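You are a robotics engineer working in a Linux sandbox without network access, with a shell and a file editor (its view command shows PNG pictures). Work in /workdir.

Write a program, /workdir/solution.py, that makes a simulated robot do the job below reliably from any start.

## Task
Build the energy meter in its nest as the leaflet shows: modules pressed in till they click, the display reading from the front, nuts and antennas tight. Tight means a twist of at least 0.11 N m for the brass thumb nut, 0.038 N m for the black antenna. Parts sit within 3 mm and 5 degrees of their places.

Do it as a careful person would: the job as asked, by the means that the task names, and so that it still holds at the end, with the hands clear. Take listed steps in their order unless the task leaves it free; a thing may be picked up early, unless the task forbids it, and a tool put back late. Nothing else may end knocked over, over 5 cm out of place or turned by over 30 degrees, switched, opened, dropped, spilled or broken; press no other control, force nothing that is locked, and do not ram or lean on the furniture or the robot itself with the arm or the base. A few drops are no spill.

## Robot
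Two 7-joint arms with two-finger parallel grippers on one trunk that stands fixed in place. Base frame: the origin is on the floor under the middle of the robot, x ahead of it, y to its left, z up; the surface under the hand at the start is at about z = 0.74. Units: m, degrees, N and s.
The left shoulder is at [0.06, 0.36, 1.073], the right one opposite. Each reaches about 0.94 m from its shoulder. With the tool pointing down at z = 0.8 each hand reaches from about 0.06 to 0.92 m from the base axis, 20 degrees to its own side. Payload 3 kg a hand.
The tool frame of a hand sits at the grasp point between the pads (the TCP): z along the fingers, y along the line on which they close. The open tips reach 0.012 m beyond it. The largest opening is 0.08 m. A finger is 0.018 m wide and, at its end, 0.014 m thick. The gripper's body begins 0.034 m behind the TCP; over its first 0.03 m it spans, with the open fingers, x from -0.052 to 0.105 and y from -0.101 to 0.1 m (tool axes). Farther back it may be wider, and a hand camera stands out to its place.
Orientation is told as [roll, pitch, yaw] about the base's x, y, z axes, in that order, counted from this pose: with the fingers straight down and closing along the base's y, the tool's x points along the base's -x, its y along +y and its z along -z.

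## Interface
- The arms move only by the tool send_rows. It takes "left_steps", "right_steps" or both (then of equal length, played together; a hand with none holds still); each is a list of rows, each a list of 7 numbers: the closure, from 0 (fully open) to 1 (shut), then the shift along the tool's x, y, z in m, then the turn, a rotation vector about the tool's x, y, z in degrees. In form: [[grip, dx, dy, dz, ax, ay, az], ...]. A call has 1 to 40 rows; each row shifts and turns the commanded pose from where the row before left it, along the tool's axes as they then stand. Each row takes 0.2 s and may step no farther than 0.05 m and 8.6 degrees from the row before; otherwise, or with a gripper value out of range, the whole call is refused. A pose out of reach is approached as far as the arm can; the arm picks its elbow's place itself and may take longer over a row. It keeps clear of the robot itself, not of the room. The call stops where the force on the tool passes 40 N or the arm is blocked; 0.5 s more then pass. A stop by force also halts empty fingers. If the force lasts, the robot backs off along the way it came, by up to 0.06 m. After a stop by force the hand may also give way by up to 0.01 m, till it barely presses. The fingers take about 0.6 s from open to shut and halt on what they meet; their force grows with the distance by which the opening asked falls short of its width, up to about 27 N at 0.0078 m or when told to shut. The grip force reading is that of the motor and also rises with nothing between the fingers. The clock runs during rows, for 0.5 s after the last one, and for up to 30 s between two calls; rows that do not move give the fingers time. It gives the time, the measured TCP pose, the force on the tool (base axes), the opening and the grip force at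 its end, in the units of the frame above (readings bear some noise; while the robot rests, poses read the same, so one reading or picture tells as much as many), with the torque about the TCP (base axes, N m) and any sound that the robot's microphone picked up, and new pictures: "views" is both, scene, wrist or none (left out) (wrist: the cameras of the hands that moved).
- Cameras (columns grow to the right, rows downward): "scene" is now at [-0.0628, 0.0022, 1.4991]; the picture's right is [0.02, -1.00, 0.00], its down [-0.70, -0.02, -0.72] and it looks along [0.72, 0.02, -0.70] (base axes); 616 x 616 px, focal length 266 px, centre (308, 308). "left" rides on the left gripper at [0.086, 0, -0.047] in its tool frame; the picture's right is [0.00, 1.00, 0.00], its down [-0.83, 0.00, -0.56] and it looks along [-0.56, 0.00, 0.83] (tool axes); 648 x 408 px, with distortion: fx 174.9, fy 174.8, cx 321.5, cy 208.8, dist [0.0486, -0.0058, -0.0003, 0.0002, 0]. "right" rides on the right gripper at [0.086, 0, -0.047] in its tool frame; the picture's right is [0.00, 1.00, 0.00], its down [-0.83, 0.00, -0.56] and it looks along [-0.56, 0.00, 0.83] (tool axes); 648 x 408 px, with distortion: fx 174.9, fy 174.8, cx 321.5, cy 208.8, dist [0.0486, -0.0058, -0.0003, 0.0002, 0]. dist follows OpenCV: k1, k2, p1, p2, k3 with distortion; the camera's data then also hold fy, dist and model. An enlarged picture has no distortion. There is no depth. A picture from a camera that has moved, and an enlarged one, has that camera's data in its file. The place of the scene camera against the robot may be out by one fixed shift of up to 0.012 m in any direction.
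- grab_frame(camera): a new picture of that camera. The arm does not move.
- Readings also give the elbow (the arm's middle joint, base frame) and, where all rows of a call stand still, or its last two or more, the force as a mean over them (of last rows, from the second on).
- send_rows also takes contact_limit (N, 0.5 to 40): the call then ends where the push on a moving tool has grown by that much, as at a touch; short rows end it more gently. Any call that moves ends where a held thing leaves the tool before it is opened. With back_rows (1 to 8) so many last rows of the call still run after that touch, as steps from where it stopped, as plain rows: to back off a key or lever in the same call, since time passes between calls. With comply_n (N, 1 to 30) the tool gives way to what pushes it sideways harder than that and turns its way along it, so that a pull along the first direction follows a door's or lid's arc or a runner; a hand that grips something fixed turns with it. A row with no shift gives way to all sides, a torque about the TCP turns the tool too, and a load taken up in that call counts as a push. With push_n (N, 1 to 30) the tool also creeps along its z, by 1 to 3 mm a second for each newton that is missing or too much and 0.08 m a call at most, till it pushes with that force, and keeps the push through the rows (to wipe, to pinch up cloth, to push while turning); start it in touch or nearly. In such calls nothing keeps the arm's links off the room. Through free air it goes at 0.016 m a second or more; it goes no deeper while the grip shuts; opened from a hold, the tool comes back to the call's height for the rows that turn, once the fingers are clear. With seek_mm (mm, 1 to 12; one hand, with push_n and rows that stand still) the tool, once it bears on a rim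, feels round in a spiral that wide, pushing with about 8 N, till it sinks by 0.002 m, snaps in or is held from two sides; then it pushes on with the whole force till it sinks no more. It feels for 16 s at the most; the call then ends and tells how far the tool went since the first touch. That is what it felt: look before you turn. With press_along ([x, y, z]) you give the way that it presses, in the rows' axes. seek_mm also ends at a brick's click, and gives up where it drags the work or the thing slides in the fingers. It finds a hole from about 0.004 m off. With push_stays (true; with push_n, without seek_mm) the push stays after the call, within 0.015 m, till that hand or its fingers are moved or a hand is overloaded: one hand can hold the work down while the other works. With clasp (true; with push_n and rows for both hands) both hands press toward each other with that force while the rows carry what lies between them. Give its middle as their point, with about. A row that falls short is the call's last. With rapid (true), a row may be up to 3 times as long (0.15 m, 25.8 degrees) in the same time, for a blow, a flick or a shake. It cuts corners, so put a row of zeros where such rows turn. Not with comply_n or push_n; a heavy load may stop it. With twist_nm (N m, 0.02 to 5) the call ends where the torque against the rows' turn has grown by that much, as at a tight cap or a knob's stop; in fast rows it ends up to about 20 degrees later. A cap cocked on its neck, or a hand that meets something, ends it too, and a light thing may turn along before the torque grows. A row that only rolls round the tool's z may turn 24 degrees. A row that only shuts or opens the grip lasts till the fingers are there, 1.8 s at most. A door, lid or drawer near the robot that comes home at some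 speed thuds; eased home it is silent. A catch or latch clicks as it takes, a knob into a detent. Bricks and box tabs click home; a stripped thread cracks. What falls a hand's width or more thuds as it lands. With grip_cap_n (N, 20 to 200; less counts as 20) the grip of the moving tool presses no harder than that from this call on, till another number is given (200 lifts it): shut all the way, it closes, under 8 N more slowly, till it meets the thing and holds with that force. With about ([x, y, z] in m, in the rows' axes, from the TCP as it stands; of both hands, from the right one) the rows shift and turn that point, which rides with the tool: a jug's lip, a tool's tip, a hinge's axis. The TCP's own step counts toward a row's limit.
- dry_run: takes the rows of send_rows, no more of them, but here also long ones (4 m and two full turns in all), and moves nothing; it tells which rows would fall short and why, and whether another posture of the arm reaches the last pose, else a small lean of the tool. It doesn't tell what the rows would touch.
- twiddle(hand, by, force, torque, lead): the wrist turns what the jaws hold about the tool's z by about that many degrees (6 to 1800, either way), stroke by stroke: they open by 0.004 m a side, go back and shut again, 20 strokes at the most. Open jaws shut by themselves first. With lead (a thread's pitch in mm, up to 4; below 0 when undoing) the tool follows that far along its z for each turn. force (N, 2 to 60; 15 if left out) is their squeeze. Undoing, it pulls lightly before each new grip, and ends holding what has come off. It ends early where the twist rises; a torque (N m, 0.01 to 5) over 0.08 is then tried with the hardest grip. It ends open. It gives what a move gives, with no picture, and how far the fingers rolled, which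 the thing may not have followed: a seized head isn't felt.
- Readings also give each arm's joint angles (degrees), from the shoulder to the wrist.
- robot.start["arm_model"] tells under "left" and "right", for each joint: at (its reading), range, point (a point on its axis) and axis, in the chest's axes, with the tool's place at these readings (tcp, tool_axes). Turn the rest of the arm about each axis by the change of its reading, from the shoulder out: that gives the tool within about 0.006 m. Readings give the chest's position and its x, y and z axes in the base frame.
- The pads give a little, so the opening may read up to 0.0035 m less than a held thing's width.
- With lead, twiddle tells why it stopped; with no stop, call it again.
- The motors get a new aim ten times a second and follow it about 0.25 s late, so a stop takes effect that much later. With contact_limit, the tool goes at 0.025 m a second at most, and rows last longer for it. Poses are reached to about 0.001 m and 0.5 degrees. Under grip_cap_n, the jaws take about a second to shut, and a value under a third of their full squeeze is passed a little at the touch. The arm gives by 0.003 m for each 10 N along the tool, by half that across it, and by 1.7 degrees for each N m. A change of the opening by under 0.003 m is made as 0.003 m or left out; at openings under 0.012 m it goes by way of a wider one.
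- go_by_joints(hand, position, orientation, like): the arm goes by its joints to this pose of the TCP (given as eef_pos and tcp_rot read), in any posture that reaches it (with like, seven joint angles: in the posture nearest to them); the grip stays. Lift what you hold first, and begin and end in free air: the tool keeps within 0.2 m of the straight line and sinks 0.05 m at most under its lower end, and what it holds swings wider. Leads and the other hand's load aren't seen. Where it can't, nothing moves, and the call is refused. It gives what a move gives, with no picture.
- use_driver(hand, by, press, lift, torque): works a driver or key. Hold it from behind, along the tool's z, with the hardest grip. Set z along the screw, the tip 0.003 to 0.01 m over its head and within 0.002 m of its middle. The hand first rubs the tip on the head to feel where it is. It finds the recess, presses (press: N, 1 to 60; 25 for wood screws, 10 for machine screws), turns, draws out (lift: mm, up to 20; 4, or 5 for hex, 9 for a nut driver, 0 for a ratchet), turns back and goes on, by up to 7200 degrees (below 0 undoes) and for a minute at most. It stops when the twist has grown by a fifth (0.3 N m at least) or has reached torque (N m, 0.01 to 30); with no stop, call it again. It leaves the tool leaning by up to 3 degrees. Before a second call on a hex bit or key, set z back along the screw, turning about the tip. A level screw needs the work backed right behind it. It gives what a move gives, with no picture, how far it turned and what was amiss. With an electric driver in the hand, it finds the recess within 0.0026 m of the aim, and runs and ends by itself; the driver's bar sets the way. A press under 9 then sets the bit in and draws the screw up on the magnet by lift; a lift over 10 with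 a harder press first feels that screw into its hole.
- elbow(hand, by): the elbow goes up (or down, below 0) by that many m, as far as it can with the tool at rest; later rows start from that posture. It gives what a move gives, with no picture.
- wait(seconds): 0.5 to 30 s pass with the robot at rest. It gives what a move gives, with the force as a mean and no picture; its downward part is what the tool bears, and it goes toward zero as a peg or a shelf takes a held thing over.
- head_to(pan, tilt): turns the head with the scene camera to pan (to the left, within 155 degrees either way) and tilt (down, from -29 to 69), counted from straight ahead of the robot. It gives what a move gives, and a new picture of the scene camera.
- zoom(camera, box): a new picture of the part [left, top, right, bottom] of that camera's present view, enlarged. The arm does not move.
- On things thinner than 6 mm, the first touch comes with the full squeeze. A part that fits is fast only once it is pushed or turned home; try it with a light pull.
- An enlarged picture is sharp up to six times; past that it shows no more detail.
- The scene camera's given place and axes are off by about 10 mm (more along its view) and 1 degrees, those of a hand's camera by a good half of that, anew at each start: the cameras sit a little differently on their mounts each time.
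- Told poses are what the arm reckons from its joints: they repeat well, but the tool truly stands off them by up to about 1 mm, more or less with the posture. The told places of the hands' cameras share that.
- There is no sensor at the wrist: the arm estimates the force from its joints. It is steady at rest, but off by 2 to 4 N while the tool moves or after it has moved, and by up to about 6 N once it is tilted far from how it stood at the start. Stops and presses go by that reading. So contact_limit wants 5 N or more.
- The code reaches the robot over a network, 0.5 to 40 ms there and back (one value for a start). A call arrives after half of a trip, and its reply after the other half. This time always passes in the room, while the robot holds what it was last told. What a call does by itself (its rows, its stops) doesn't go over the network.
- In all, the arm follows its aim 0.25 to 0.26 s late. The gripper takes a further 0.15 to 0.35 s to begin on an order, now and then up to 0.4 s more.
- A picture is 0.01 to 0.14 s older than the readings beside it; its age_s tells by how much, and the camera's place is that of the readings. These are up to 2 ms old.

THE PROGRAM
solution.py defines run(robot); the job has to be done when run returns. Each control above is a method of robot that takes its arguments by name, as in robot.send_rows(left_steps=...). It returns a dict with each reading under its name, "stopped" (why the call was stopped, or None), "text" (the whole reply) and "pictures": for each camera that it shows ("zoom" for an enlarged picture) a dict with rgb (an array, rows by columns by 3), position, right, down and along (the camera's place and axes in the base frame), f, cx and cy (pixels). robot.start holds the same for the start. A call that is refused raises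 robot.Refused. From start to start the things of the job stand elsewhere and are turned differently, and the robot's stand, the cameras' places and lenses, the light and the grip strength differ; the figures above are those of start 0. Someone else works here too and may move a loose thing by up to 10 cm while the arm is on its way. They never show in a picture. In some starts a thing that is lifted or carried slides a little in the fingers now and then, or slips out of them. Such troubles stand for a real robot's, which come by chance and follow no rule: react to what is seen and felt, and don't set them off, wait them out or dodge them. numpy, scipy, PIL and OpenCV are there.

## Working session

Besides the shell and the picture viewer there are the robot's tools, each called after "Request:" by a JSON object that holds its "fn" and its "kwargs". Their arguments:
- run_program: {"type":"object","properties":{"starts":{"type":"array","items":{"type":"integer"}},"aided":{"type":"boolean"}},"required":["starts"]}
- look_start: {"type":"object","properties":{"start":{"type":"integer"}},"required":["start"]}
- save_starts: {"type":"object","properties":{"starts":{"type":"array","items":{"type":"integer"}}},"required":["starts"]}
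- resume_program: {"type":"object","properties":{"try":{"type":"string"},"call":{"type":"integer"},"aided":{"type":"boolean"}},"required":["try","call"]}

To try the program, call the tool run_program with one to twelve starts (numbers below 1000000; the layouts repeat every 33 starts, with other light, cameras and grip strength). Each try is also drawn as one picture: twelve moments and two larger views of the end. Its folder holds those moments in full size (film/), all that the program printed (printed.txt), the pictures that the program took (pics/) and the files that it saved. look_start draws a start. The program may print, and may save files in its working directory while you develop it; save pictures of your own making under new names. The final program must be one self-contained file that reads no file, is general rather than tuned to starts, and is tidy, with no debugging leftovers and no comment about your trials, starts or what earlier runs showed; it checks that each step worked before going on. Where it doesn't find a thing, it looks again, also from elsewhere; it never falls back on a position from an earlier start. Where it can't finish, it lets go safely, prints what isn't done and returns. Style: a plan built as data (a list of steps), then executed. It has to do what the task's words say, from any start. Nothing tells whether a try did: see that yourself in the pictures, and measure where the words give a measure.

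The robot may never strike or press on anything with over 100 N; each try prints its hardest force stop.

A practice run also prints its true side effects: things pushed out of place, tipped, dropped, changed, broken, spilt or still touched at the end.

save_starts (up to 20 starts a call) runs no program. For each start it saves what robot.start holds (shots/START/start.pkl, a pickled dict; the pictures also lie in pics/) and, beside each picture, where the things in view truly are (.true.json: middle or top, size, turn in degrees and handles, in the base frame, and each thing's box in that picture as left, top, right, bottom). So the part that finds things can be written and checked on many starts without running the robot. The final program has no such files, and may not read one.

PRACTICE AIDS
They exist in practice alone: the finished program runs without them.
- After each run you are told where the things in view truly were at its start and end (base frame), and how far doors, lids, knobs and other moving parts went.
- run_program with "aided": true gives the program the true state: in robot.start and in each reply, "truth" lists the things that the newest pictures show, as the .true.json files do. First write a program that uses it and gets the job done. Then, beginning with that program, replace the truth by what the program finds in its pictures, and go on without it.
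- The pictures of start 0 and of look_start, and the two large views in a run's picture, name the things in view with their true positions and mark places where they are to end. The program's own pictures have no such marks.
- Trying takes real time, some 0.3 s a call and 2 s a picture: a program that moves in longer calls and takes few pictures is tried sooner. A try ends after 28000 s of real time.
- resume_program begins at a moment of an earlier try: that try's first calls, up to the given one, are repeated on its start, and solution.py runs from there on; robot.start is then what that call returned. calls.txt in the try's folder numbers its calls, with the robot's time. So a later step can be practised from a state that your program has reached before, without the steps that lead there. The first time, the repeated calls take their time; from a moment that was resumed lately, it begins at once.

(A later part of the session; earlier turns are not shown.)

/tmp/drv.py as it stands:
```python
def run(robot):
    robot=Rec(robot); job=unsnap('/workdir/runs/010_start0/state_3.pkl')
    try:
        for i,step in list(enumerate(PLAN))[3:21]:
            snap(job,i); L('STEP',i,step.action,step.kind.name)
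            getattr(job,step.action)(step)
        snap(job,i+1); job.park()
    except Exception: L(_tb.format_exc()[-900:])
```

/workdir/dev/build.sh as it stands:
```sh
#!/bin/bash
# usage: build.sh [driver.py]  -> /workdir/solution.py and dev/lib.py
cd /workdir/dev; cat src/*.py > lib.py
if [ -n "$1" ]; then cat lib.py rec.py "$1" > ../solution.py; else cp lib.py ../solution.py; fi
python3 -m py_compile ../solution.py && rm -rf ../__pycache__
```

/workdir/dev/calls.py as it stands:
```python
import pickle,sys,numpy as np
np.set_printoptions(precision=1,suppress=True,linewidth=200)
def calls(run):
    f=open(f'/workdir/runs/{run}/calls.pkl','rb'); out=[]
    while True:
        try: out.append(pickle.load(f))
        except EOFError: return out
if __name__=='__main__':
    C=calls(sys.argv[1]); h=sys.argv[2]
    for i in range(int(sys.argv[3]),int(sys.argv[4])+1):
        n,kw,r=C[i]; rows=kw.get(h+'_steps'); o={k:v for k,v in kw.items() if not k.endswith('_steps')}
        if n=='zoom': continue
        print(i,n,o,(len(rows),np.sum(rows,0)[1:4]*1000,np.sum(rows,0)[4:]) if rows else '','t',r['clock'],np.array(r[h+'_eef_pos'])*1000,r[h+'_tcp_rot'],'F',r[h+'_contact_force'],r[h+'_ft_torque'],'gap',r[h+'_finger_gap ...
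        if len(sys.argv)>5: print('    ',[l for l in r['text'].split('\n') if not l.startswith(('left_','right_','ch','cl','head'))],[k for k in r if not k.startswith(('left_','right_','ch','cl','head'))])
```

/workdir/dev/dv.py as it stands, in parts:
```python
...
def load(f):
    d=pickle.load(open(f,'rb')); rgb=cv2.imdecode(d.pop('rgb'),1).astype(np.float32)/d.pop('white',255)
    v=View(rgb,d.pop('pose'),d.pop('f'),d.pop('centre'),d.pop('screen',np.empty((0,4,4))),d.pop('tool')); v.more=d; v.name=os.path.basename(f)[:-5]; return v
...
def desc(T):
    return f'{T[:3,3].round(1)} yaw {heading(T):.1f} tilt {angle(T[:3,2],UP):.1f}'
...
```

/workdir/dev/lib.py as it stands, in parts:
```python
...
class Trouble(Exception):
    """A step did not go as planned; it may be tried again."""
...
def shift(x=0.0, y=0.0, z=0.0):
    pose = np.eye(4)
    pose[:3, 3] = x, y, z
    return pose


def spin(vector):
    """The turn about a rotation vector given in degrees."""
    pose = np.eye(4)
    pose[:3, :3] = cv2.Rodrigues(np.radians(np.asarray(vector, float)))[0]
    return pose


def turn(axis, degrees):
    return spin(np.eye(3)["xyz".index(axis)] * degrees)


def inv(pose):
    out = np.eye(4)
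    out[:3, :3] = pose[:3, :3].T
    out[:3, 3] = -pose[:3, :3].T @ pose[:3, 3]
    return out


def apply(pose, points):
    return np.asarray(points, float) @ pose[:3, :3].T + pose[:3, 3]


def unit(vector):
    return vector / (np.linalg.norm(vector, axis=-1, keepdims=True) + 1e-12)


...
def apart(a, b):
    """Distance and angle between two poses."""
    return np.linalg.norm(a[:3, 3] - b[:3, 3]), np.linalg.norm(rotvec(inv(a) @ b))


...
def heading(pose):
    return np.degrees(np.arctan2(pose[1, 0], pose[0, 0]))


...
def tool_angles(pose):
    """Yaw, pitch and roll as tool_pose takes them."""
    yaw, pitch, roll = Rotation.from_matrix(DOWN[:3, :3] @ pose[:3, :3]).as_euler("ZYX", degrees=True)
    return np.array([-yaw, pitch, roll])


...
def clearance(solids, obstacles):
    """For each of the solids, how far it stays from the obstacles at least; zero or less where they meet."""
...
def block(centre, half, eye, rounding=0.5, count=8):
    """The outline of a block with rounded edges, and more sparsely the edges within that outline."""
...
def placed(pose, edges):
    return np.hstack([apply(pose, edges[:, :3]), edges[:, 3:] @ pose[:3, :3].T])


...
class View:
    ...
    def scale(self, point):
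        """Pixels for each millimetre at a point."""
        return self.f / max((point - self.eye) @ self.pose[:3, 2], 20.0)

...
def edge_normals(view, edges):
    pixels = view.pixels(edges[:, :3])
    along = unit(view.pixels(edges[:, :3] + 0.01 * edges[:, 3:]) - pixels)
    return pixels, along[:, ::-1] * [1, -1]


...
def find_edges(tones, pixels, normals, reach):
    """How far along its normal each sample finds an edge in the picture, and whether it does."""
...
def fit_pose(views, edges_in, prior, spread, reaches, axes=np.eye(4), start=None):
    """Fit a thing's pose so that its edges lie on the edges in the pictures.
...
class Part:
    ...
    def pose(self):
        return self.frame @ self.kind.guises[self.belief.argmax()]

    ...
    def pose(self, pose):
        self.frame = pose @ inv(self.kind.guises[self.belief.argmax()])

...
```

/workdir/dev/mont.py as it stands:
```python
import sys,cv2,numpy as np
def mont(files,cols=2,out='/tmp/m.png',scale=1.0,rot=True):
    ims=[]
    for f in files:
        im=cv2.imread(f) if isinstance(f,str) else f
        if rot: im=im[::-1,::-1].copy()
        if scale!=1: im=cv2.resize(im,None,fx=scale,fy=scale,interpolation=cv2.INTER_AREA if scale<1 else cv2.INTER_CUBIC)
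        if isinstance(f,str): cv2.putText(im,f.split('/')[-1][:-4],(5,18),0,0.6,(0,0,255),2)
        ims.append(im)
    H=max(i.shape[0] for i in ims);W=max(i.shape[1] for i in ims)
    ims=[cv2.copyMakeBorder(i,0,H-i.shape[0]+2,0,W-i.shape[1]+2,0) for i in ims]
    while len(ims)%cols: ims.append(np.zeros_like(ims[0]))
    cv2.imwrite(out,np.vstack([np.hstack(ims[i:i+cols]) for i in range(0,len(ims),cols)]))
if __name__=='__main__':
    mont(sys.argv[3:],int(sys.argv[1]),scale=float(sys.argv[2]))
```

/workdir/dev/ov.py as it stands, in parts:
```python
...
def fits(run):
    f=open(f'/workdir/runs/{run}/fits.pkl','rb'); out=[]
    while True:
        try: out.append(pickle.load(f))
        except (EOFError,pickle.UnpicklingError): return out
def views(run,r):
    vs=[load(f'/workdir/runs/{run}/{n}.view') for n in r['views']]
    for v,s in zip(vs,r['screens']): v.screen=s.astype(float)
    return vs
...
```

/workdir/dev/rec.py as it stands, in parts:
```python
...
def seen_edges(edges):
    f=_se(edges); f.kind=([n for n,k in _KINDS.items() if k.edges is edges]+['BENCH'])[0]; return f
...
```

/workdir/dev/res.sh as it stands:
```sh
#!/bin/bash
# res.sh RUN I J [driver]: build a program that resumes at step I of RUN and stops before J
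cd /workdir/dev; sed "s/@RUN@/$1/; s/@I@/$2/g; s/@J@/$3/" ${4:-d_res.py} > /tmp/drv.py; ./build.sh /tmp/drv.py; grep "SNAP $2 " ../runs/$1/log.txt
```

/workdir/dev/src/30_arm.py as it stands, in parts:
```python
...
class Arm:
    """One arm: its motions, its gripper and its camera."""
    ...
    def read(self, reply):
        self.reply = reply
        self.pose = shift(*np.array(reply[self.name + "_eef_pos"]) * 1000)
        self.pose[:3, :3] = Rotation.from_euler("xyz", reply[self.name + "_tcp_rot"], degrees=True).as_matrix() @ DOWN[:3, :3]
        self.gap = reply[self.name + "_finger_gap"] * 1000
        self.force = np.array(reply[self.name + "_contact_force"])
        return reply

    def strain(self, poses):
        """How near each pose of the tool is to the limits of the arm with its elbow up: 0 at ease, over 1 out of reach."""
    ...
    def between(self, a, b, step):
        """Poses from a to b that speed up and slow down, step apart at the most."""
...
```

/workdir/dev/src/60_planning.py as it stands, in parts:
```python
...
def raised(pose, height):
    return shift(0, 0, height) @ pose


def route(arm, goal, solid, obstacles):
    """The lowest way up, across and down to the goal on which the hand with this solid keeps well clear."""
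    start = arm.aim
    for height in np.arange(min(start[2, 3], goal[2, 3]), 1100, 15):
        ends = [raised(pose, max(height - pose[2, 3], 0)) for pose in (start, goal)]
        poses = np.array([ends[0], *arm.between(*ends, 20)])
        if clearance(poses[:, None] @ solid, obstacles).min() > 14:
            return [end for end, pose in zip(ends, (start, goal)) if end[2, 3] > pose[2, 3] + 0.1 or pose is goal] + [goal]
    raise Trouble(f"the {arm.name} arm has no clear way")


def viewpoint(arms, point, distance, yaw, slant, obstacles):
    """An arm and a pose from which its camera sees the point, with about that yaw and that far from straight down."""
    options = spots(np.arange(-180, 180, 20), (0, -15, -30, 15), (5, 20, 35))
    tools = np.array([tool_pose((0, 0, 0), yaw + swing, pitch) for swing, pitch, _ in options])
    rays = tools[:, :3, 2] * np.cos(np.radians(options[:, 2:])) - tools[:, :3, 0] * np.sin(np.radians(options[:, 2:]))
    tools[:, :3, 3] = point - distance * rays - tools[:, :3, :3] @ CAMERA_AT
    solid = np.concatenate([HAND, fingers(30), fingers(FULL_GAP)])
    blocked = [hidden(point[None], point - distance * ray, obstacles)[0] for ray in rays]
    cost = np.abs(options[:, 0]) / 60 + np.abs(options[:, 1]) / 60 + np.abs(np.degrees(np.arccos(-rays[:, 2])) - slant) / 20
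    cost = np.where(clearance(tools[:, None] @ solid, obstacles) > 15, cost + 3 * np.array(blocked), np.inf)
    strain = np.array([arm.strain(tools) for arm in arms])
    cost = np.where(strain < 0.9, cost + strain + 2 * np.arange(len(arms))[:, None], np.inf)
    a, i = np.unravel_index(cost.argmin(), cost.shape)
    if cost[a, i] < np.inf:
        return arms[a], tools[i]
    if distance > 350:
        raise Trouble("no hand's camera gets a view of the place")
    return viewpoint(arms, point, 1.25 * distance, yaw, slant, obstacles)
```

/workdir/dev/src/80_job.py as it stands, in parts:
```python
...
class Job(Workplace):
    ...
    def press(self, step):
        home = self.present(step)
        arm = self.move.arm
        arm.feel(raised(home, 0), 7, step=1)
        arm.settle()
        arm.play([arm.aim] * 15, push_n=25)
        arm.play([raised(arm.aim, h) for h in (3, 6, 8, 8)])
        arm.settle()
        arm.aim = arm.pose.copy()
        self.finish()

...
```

View /tmp/m.png

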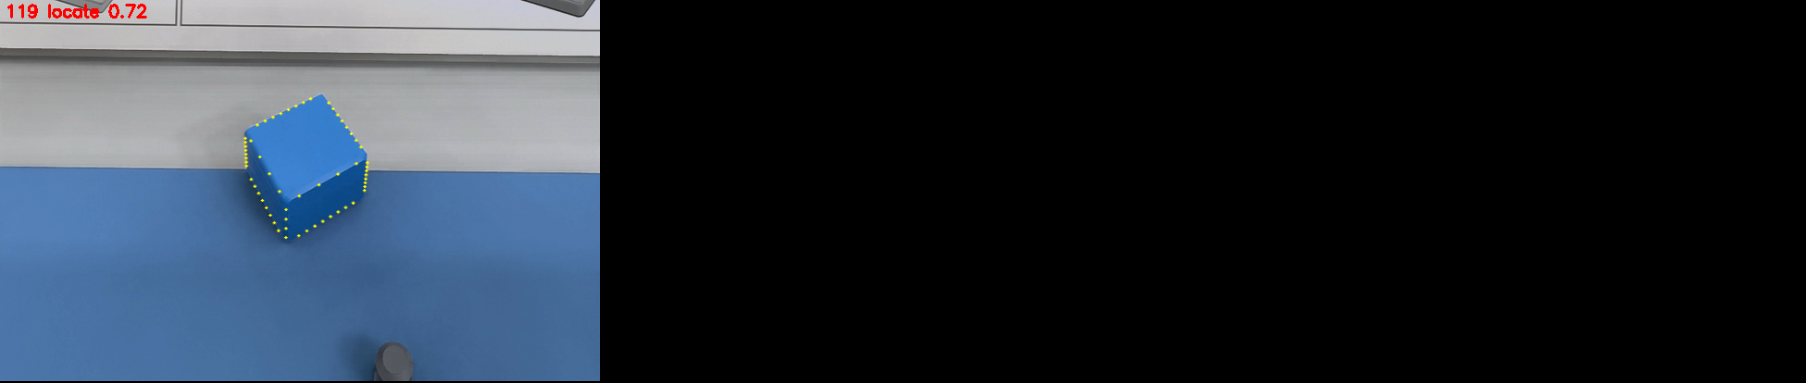

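```bash
cd /workdir/dev; cat > /tmp/a.py <<'E'
from dv import *
from calls import calls
import types
C=calls('011_start0'); s=pickle.load(open('/workdir/shots/0/start.pkl','rb')); a=Arm(types.SimpleNamespace(start=s),'right')
for n,kw,r in C[-4:]: print(n,r['right_eef_pos'],r['right_tcp_rot'],r['right_joint angles'],r['right_elbow'],r['text'][-400:] if r is C[-1][2] else '')
a.read(C[-2][2]); T=a.pose
for row in C[-1][1]['right_steps']:
    T=T@shift(*np.array(row[1:4])*1000)@spin(row[4:]); 
print(T[:3,3],tool_angles(T),a.strain(T[None]))
print(s['arm_model']['right']['range'])
E
./p /tmp/a.py
```

```text
send_rows [0.7959, 0.0355, 0.8707] [-0.2, -29.7, 0.5] [37.7, 57.2, -12.1, 69.6, -11.7, 29.0, 41.9] [0.3151, -0.184, 1.176] 
wait [0.796, 0.0353, 0.8706] [-0.2, -29.7, 0.6] [37.7, 57.2, -12.1, 69.6, -11.7, 29.0, 41.8] [0.3151, -0.185, 1.1762] Traceback (most recent call last):
  File "/tmp/a.py", line 5, in <module>
    for n,kw,r in C[-4:]: print(n,r['right_eef_pos'],r['right_tcp_rot'],r['right_joint angles'],r['right_elbow'],r['text'][-400:] if r is C[-1][2] else '')
                                  ~^^^^^^^^^^^^^^^^^
KeyError: 'right_eef_pos'
```

```bash
cd /workdir/dev; sed -i 's/in C\[-4:\]/in C[-1:]/; s/C\[-2\]\[2\]/C[-3][2]/' /tmp/a.py; ./p /tmp/a.py; cat d_reach.py
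```

```text
send_rows [0.7773, 0.0286, 0.8693] [-0.4, -8.1, 103.0] [20.8, 76.0, 20.9, 27.8, -12.9, 75.3, -74.2] [0.353, -0.2171, 1.075] 6.0, 20.9, 27.8, -12.9, 75.3, -74.2]
right_elbow: [0.353, -0.2171, 1.075]
right hand out of reach, approached as far as the arm can: row 18 (row 18: the arm is stretched; short by 0.001 m and 7.0 degrees)
right joints allow a turn about the tool's z of: [200.0, -130.0]
chest position: [-0.0, 0.0001, 1.0731]
chest axes: [[1.0, 0.0, 0.0], [0.0, 1.0, 0.0], [0.0, 0.0, 1.0]]
head pan, tilt: [1.2, 44.3]
[761.4  23.8 823.1] [-147.8   14.8    0. ] [0.2]
[[-164.0, 164.0], [-99.0, 99.0], [-164.0, 164.0], [6.0, 174.0], [-164.0, 164.0], [-33.0, 179.0], [-209.0, 119.0]]
def run(robot):
    _sys.stdout=open('log.txt','w',buffering=1)
    L,R=arms=Arm(robot,'left'),Arm(robot,'right')
    park=lambda a: tool_pose((330,a.side*480,1000),0)
    L.go(park(L))
    a=R; a.go(tool_pose((480,-200,950),0))
    rng=np.random.default_rng(0); out=[]
    for i in range(700):
        if i%2: p=(rng.uniform(330,560),rng.uniform(-350,250),760)
        else: p=(rng.uniform(560,950),rng.uniform(-430,220),765)
        T=tool_pose(p,rng.uniform(-180,180),rng.choice([0,0,-20,20,-35,-40,35,50,55]))
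        top=T.copy(); top[2,3]=860
        poses=a.between(a.aim,top,np.linspace(0,1,13)[1:])+[T]; rows=[]; c=a.aim
        for q in poses:
            s=inv(c)@q; rows.append([0.0,*np.round(s[:3,3]/1000,6).tolist(),*np.round(rotvec(s),4).tolist()]); c=q
        r=robot.dry_run(right_steps=rows)
        out.append((T,{k:v for k,v in r.items() if k!='pictures'}))
    _pk.dump((out,a.shoulder),open('reach.pkl','wb'))
```

```bash
cd /workdir/dev; python3 - <<'E'
p='/workdir/dev/src/60_planning.py'; s=open(p).read()
old=s[s.index('def route('):s.index('def viewpoint(')]
s=s.replace(old,'''def route(arm, goal, solid, obstacles):
    """A low way up, across and down to the goal that is within reach, and on which the hand with this solid keeps well clear."""
    start, ways = arm.aim, []
    inward = unit((arm.shoulder - (start + goal)[:3, 3] / 2) * [1, 1, 0])
    for pull in (0, 50, 110, 180, -70):
        for height in np.arange(min(start[2, 3], goal[2, 3]), 1100, 15):
            way = [raised(pose, max(height - pose[2, 3], 0)) for pose in (start, goal)]
            if pull:
                poses = arm.between(*way, 20)
                way.insert(1, shift(*pull * inward) @ poses[(len(poses) - 1) // 2])
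            poses = np.array([way[0], *(pose for a, b in itertools.pairwise(way) for pose in arm.between(a, b, 20))])
            if clearance(poses[:, None] @ solid, obstacles).min() > 14:
                strain = arm.strain(poses)
                ways.append((strain.max(), [b for a, b in itertools.pairwise([start, *way, goal]) if max(apart(a, b)) > 0.1]))
                if strain.max() < max(0.85, strain[0] + 0.05, strain[-1] + 0.05):
                    return ways[-1][1]
                break
    if not ways:
        raise Trouble(f"the {arm.name} arm has no clear way")
    return min(ways, key=lambda way: way[0])[1]


''')
open(p,'w').write(s)
p='/workdir/dev/src/80_job.py'; s=open(p).read()
s=s.replace("for h in (3, 6, 8, 8)]","for h in (4, 9, 13, 13)]")
open(p,'w').write(s)
E
cat >> /tmp/a.py <<'E'
a.read(C[-1][2]); print(a.strain(a.pose[None]))
E
./build.sh; ./p /tmp/a.py | tail -1; ./res.sh 011_start0 4 21
```

```text
[1.3]
 116  251s SNAP 4 call 116
```

```bash
cd /workdir/runs; head -2 011_start0/calls.txt; tail -6 011_start0/calls.txt
```

```text
1 1.8 s send_rows
2 3.3 s send_rows
115 206.5 s send_rows
116 207.2 s send_rows
117 211.6 s send_rows
118 212.6 s wait
119 212.6 s zoom
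120 217.4 s send_rows
```

Request:
{"fn": "resume_program", "kwargs": {"try": "011_start0", "call": 116}}

```text
start 0: the program ran to its end; ended at 613 s after 180 calls; force stops 0; side effects: none; picture: runs/012_start0/film.png
truly, at the start (base frame, m): green power board middle [0.735, 0.22, 0.765], turned -90.0 degrees; purple logic board middle [0.599, 0.212, 0.76], turned 33.0 degrees; white meter cover middle [0.505, 0.0, 0.753], turned 59.0 degrees; cream spacer middle [0.473, -0.211, 0.752], turned -94.0 degrees; cream spacer middle [0.835, -0.285, 0.752], turned 55.0 degrees; cream spacer middle [0.674, -0.352, 0.76], turned -150.0 degrees; cream spacer middle [0.714, -0.331, 0.76], turned -146.0 degrees; black supply module middle [0.747, -0.175, 0.756], turned -90.0 degrees; blue transformer middle [0.781, 0.034, 0.755], turned 16.0 degrees; blue transformer middle [0.545, -0.375, 0.749], turned -119.0 degrees; blue transformer middle [0.635, -0.286, 0.755], turned 115.0 degrees; display module middle [0.674, -0.176, 0.754], turned -54.0 degrees; brown radio module middle [0.68, -0.265, 0.754], turned -90.0 degrees; brass thumb nut middle [0.56, -0.165, 0.754], turned -90.0 degrees; brass thumb nut middle [0.56, -0.217, 0.754], turned -90.0 degrees; brass thumb nut middle [0.56, -0.269, 0.754], turned -90.0 degrees
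truly, at the end (base frame, m): green power board middle [0.646, -0.01, 0.77], turned -90.0 degrees; purple logic board middle [0.599, 0.212, 0.76], turned 33.0 degrees; white meter cover middle [0.505, 0.0, 0.753], turned 59.0 degrees; black supply module middle [0.646, 0.044, 0.772], turned -90.0 degrees; blue transformer middle [0.446, 0.109, 0.75], turned 150.0 degrees; display module middle [0.674, -0.176, 0.754], turned -54.0 degrees; brown radio module middle [0.68, -0.265, 0.754], turned -90.0 degrees; brass thumb nut middle [0.56, -0.165, 0.754], turned -90.0 degrees; black antenna middle [0.327, 0.289, 0.778], turned -165.0 degrees; black antenna middle [0.325, 0.11, 0.778], turned 41.0 degrees; meter base middle [0.646, -0.009, 0.781], turned -90.0 degrees; blue kit board middle [0.655, -0.01, 0.748], turned -90.0 degrees; pink cloth middle [0.599, 0.48, 0.765], its own corners [[0.614, 0.59, 0.745], [0.67, 0.446, 0.745], [0.651, 0.429, 0.745], [0.528, 0.557, 0.745]], 23% lying open; white cloth tote middle [0.71, 0.5, 0.762], turned -90.0 degrees
```

```bash
cd /workdir/dev; grep -v "contact_limit': 9" ../runs/012_start0/log.txt | cut -c1-170 | head -120
```

```text
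 116   58s SNAP 4 call 116
 116   58s STEP 4 press transformer
 119   66s   locate transformer 0.70 [779.3  34.5 754.1] y29.1 t87.3 off [-2.12 -0.13  4.37]
 119   66s   mark [[0.18, -0.53], [0.05, 0.43], [0.07, -0.35], [0.22, 0.24]] [ 0.   -0.13  0.    0.  ]
 122   77s   refine transformer 0.74 [780.4  34.6 752.9] y33.9 t85.3 moved [ 1.08  0.15 -1.13] match 0.64
 122   77s   mark [[0.07, 0.34], [0.21, -0.44], [0.16, -0.1], [0.21, -0.02]] [-0.04 -0.13  0.    0.  ]
 125   83s   refine transformer 0.54 [780.3  35.  753.9] y79.5 t90.0 moved [-0.03  0.32  0.97] match 0.77
 125   84s   mark [[0.05, -0.77], [0.07, 0.72], [0.06, 0.09], [0.14, -0.2]] [-0.04 -0.55  0.    0.  ]
 128   89s   refine transformer 0.58 [780.3  34.9 754. ] y80.1 t90.0 moved [-0.08 -0.07  0.11] match 0.87
 128   89s   mark [[0.11, -0.55], [0.15, 0.46], [0.09, -0.61], [0.23, 0.53]] [-0.04 -0.71  0.   -0.14]
 131   93s   refine transformer 0.63 [780.2  34.9 754.2] y79.2 t90.0 moved [-0.03 -0.03  0.17] match 0.79
 131   94s   mark [[0.2, -0.78], [0.1, 0.73], [-0.07, -0.05], [0.15, -0.08]] [-0.04 -1.15  0.   -0.14]
 131   99s   plan 5s left [779.   34.1 764. ] [ 32.1 -12.   -0. ] > [446.6 109.5 756.5] [-180.  -12.    0.] w 19.0 last False cost 5.4
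 135  110s   refine transformer 0.61 [780.2  34.9 754.2] y69.9 t90.0 moved [0.02 0.   0.01] match 0.76
 135  110s   mark [[0.07, -0.77], [0.13, 0.7], [-0.03, -0.06], [-0.07, -0.09]] [-0.04 -1.55  0.   -0.14]
 143  133s   fit check_hold TRANSFORMER 0.73 [444.2 109.7 766.4] y175.8 t90.1 moved [-0.45 -0.05 -0.3 ] [-0.03  0.72 -0.02]
 144  138s    . send_rows {'contact_limit': 6} [448.  109.6 756.2] F [1.5, 1.0, 2.9] gap 19.3 
 150  152s   locate transformer 0.88 [445.6 110.5 746.8] y-2.0 t89.9 off [0.27 0.93 0.24]
 150  152s   mark [[0.1, -0.4], [0.46, 0.29], [0.14, -0.09], [0.19, -0.03]] [-0.04 -1.55  0.   -0.14]
 153  162s   refine transformer 0.62 [446.3 111.1 746.5] y142.6 t90.0 moved [ 0.7   0.65 -0.35] match 0.49
 153  162s   mark [[0.14, 0.42], [0.12, -0.52], [0.22, 0.54], [0.06, -0.62]] [-0.16 -1.55 -0.19 -0.14]
 156  168s   refine transformer 0.67 [446.5 111.4 745.8] y-129.1 t90.0 moved [ 0.24  0.25 -0.72] match 0.84
 156  168s   mark [[0.23, 0.22], [0.11, -0.33], [0.11, -0.73], [0.13, 0.67]] [-0.16 -1.55 -0.19 -0.51]
 159  174s   refine transformer 0.62 [446.5 110.8 745.7] y-71.4 t90.0 moved [-0.04 -0.57 -0.07] match 0.93
 159  174s   mark [[0.12, 0.73], [0.33, -0.78], [0.08, -0.03], [0.13, -0.09]] [-0.6  -1.55 -0.19 -0.51]
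 162  185s   refine transformer 0.63 [446.5 111.5 745.8] y154.3 t90.0 moved [0.09 0.68 0.07] match 0.90
 162  185s   mark [[-0.01, -0.78], [0.59, 0.73], [0.11, -0.08], [0.08, -0.04]] [-0.6  -0.48 -0.19 -0.51]
 162  190s   plan 4s right [446.5 111.5 755.8] [90.6  0.   0. ] > [445.1 109.5 756.7] [90. -0.  0.] w 20.0 last False cost 5.1
 165  201s   refine transformer 0.59 [446.6 111.5 745.8] y143.3 t90.0 moved [0.04 0.01 0.02] match 0.90
 165  201s   mark [[-0.0, -0.05], [0.01, -0.09], [0.06, -0.68], [0.18, 0.6]] [-0.6  -0.48 -0.19 -0.81]
 173  215s   fit check_hold TRANSFORMER 0.64 [445.5 109.8 767.1] y-108.5 t89.5 moved [-0.38 -0.11 -0.57] [ 0.01 -0.39 -0.02]
 174  219s    . send_rows {'contact_limit': 6} [445.6 109.8 755.9] F [0.2, 0.2, -1.0] gap 18.2 
 179  229s   locate transformer 0.66 [443.6 109.  749.4] y-8.9 t91.4 off [-1.94 -1.27  3.13]
 179  229s   mark [[0.1, -0.25], [0.38, 0.13], [0.09, -0.1], [0.22, -0.03]] [-0.6  -0.48 -0.19 -0.81]
 182  240s   refine transformer 0.50 [443.6 108.9 749.4] y169.7 t91.6 moved [-0.01 -0.02  0.02] match 0.33
 182  240s   mark [[0.07, 0.52], [0.06, -0.6], [0.22, 0.54], [0.22, -0.62]] [-0.82 -0.48 -0.38 -0.81]
 185  250s   refine transformer 0.55 [443.4 108.9 749.8] y168.4 t91.8 moved [-0.13 -0.07  0.37] match 0.82
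 185  251s   mark [[0.4, -0.68], [0.45, 0.6], [0.12, -0.11], [0.11, -0.01]] [-0.82  0.16 -0.38 -0.81]
 185  255s   plan 4s right [441.8 109.2 759.6] [179.7   9.2  -1.8] > [445.1 109.5 756.7] [90. -0.  0.] w 20.0 last False cost 5.2
 188  267s   refine transformer 0.47 [444.  108.7 748.4] y179.0 t97.8 moved [ 0.55 -0.15 -1.39] match 0.83
 188  268s   mark [[-0.14, 0.6], [-0.02, -0.68], [0.11, -0.03], [0.18, -0.1]] [-1.12  0.16 -0.38 -0.81]
 196  285s   fit check_hold TRANSFORMER 0.36 [445.4 108.9 766.9] y135.3 t90.2 moved [-0.03 -0.21 -0.08] [ 0.03  0.16 -0.04]
 197  290s    . send_rows {'contact_limit': 6} [445.2 109.5 759.5] F [0.0, -0.3, 0.0] gap 19.3 stopped in row 12 (right hand): the force on the tool changed by as much as
 202  299s   locate transformer 0.83 [448.8 107.3 741.6] y0.1 t69.0 off [ 3.97 -2.27 -7.81]
 202  299s   mark [[0.07, -0.04], [0.15, -0.07], [0.1, -0.04], [0.19, -0.07]] [-0.  0. -0. -0.]
 205  308s   refine transformer 0.60 [449.1 107.5 741. ] y0.8 t67.9 moved [ 0.31  0.17 -0.54] match 0.67
 205  308s   mark [[-0.01, 0.94], [0.43, -0.95], [0.09, -0.09], [0.21, -0.04]] [-0.64  0.   -0.   -0.  ]
 208  316s   refine transformer 0.65 [449.  107.5 741.1] y-0.7 t111.1 moved [-0.15 -0.04  0.03] match 0.85
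 208  317s   mark [[0.17, -0.51], [0.17, 0.42], [0.0, -0.04], [0.1, -0.08]] [-0.64 -0.12 -0.   -0.  ]
 211  323s   refine transformer 0.57 [447.7 108.  743.2] y2.8 t90.8 moved [-1.34  0.48  2.11] match 0.36
 211  324s   mark [[0.14, 0.43], [0.11, -0.52], [0.2, 0.67], [0.16, -0.74]] [-0.77 -0.12 -0.36 -0.  ]
 214  330s   refine transformer 0.54 [446.5 108.  744.3] y7.9 t88.0 moved [-1.12  0.01  1.09] match 0.26
 214  330s   mark [[0.3, 0.6], [-0.03, -0.68], [0.17, -0.65], [0.2, 0.57]] [-0.71 -0.12 -0.36 -0.26]
 214  334s   plan 4s left [448.7 107.5 757.8] [ 1.3  7.8 -2. ] > [445.1 103.6 759.1] [-90.  24.   0.] w 20.0 last False cost 5.6
 218  352s   refine transformer 0.52 [445.6 107.6 745.5] y2.0 t100.9 moved [-0.91 -0.41  1.22] match 0.69
 218  352s   mark [[0.14, -0.42], [0.18, 0.3], [0.03, -0.04], [0.08, -0.1]] [-0.71 -0.12 -0.36 -0.26]
 226  370s   fit check_hold TRANSFORMER 0.68 [444.9 109.7 766.4] y166.8 t90.1 moved [0.07 0.11 0.36] [-0.02 -0.26  0.02]
 227  375s    . send_rows {'contact_limit': 6} [445.1 104.  759.3] F [0.2, -1.6, 1.1] gap 18.2 stopped in row 13 (left hand): the force on the tool changed by as much as 
 233  390s   locate transformer 0.81 [443.1 110.6 747. ] y-115.8 t90.0 off [-1.84  1.4   0.45]
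 233  390s   mark [[0.15, -0.02], [0.17, -0.1], [0.11, -0.39], [0.18, 0.28]] [-0.71 -0.12 -0.36 -0.26]
 236  399s   refine transformer 0.68 [444.  111.  745.6] y92.6 t90.0 moved [ 0.84  0.4  -1.4 ] match 0.54
 236  400s   mark [[0.07, -0.62], [0.16, 0.54], [0.56, 0.43], [0.2, -0.52]] [-0.71 -0.36 -0.04 -0.26]
 239  404s   refine transformer 0.73 [444.1 111.1 745.1] y68.0 t90.0 moved [ 0.13  0.06 -0.48] match 0.94
 239  404s   mark [[0.1, -0.07], [0.05, -0.05], [0.51, 0.73], [0.19, -0.78]] [-0.71 -0.36  1.03 -0.26]
 239  409s   plan 4s right [444.1 111.1 755.1] [1. 0. 0.] > [445.1 109.5 756.7] [90. -0.  0.] w 20.0 last False cost 5.2
 242  420s   refine transformer 0.73 [443.9 110.8 744.9] y71.0 t90.0 moved [-0.14 -0.25 -0.13] match 0.92
 242  420s   mark [[0.1, -0.04], [0.17, -0.09], [0.11, -0.68], [0.3, 0.59]] [-0.71 -0.36  1.03 -0.18]
 250  436s   fit check_hold TRANSFORMER 0.64 [444.6 109.3 767. ] y99.7 t91.0 moved [-0.11  0.16 -0.47] [0.01 0.9  0.02]
 251  440s    . send_rows {'contact_limit': 6} [444.6 109.9 755.4] F [-0.2, -1.5, 0.0] gap 19.3 
 256  448s   locate transformer 0.77 [446.7 110.4 743.8] y-4.0 t68.3 off [ 1.87  0.68 -2.39]
 256  448s   mark [[0.11, -0.04], [0.16, -0.08], [0.1, -0.01], [0.14, -0.11]] [-0. -0.  0. -0.]
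 259  456s   refine transformer 0.62 [446.5 110.5 744.5] y-1.5 t67.7 moved [-0.15  0.14  0.66] match 0.79
 259  456s   mark [[0.53, 0.94], [-0.11, -0.95], [-0.01, -0.08], [-0.04, -0.05]] [ 1.61 -0.    0.   -0.  ]
 259  460s   plan 4s left [453.1 110.8 758.5] [180.  -27.6  -0.9] > [450.3 118.6 760.6] [60. 40.  0.] w 20.0 last False cost 2.9
 263  476s   refine transformer 0.59 [446.7 110.5 744.4] y-0.5 t66.0 moved [ 0.17  0.02 -0.05] match 0.55
 263  477s   mark [[0.19, 0.99], [0.1, -0.99], [0.21, -0.1], [-0.08, -0.05]] [ 0.92 -0.    0.   -0.  ]
 272  503s   fit check_hold TRANSFORMER 0.62 [445.3 110.1 768.4] y59.9 t0.1 moved [-0.51 -0.14 -0.42] [ 0.   -0.31 -0.01]
 273  507s    . send_rows {'contact_limit': 6} [450.3 117.3 764.4] F [1.2, 1.9, 2.1] gap 18.2 stopped in row 12 (left hand): the force on the tool changed by as much as w
 279  519s   locate transformer 0.67 [448.4 118.6 749.7] y60.4 t90.0 off [ 3.15 10.25 -2.91]
 279  520s   mark [[0.1, -0.33], [0.18, 0.21], [-0.16, -0.94], [0.23, 0.92]] [ 0.  -0.   0.  -0.4]
 282  527s   refine transformer 0.62 [449.2 118.8 747.9] y63.7 t90.0 moved [ 0.8   0.27 -1.8 ] match 0.96
 282  528s   mark [[0.48, 0.72], [0.16, -0.77], [0.38, -0.7], [0.16, 0.63]] [ 1.04 -0.    0.   -0.73]
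 282  532s   plan 4s right [449.2 118.8 757.9] [-26.3   0.    0. ] > [445.1 109.5 759.7] [60. -0.  0.] w 14.000000000000002 last False cost 4.5
 285  542s   refine transformer 0.66 [449.3 118.9 747.9] y62.8 t90.0 moved [ 0.12  0.08 -0.01] match 0.68
 285  542s   mark [[0.11, -0.69], [0.04, 0.61], [0.24, -0.79], [0.26, 0.73]] [ 1.04 -0.31  0.   -0.82]
 293  559s   fit check_hold TRANSFORMER 0.38 [445.6 109.7 770.2] y-30.0 t88.5 moved [-0.84 -0.02 -0.86] [ 0.   -1.43 -0.  ]
 294  564s    . send_rows {'contact_limit': 6} [445.5 109.2 758.3] F [0.1, -0.3, 1.1] gap 13.4 
 296  566s Traceback (most recent call last):
  File "solution.py", line 1547, in run
    getattr(job,step.action)(step)
    ~~~~~~~~~~~~~~~~~~~~~~~~^^^^^^
  File "solution.py", line 1445, in press
    home = self.present(step)
  File "solution.py", line 1395, in present
    self.fetch(self.choose(step.kind), target, True)
    ~~~~~~~~~~^^^^^^^^^^^^^^^^^^^^^^^^^^^^^^^^^^^^^^
  File "solution.py", line 1335, in fetch
    raise Trouble(f"the {part.kind.name} does not come to lie right")
<run_path>.Trouble: the transformer does not come to lie right
```

```bash
cd /workdir/dev; ./p ov.py 012_start0 6 300 150-162 179-188 202 205 236 239 256 259 279 282 last raw
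```

```text
17
```

View /tmp/m.png

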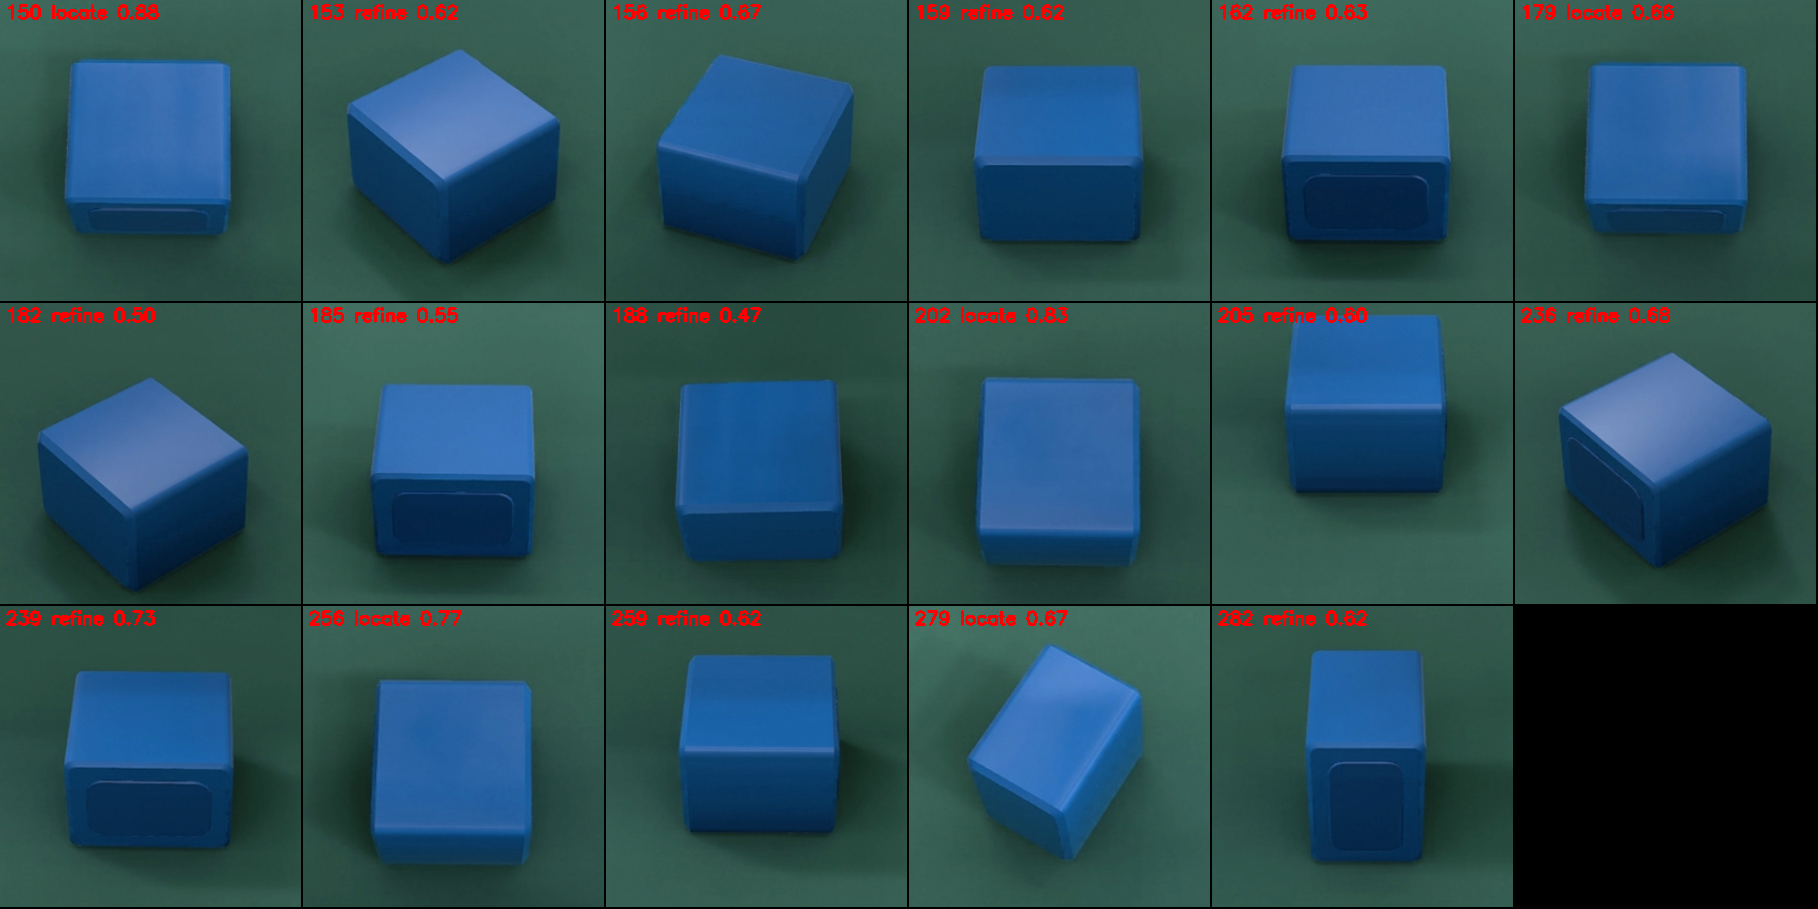

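```bash
cd /workdir/dev; cat > /tmp/a.py <<'E'
from ov import *
from scipy.optimize import minimize
run='012_start0'; F=[r for r in fits(run) if r['n'] in (150,153,156,159,162,236,239)]
base={150:F[0]['pose']}
def resid(v,pose,half,rd,inner=False):
    ed=lambda eye: block(np.zeros(3),half,eye,rd)
    f=fit_pose([v],seen_edges(ed),pose,[3,3,.05,.05,.05,5],(2,1,.7,.5))
    e=placed(f.pose,ed(apply(inv(f.pose),v.eye))); px,n=edge_normals(v,e); sc=v.scale(pose[:3,3]); o,ok=find_edges(v.tones,px,n,0.8*sc)
    return np.mean(np.minimum(np.abs(o/sc),0.3)*ok+0.3*~ok),f
data=[]
for r in F:
    v=views(run,r)[-1]; yaw=-2 if r['n']<200 else heading(r['pose']@turn('y',90)) 
    best_=min((resid(v,shift(*r['pose'][:2,3],746.9)@turn('z',y)@turn('y',90),(7,10,9.5),1.2)+(y,) for y in np.arange(0,180,10)),key=lambda t:t[0])
    T=best_[1].pose; print(r['n'],best_[2],'%.3f'%best_[0],'%.3f'%resid(v,T@turn('x',90),(7,10,9.5),1.2)[0],desc(T)); data.append((v,T))
for half in [(7,10,9.5),(7,10,9.3),(7,10.1,9.5),(6.85,10,9.5),(7.15,10,9.5),(7,9.9,9.4),(7,10,9.7)]:
    print(half,['%.3f'%np.mean([resid(v,T,half,rd)[0] for v,T in data]) for rd in (0.6,0.9,1.2,1.5)])
E
./p /tmp/a.py
```

```text
150 0 0.096 0.161 [445.6 110.5 746.9] yaw 41.3 tilt 90.0
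153 0 0.134 0.162 [446.9 111.8 746.9] yaw 21.0 tilt 90.0
156 0 0.123 0.178 [447.6 109.5 746.9] yaw 60.0 tilt 90.0
159 0 0.083 0.139 [448.2 111.  746.9] yaw -142.4 tilt 90.0
162 0 0.087 0.152 [444.9 110.8 746.9] yaw -23.1 tilt 90.0
236 0 0.066 0.134 [445.4 112.5 746.9] yaw 108.4 tilt 90.0
239 0 0.048 0.148 [446.5 111.3 746.9] yaw -160.8 tilt 90.0
(7, 10, 9.5) ['0.115', '0.079', '0.090', '0.125']
(7, 10, 9.3) ['0.088', '0.102', '0.123', '0.132']
(7, 10.1, 9.5) ['0.137', '0.102', '0.089', '0.111']
(6.85, 10, 9.5) ['0.081', '0.078', '0.107', '0.130']
(7.15, 10, 9.5) ['0.113', '0.104', '0.084', '0.111']
(7, 9.9, 9.4) ['0.112', '0.109', '0.139', '0.161']
(7, 10, 9.7) ['0.131', '0.107', '0.079', '0.093']
```

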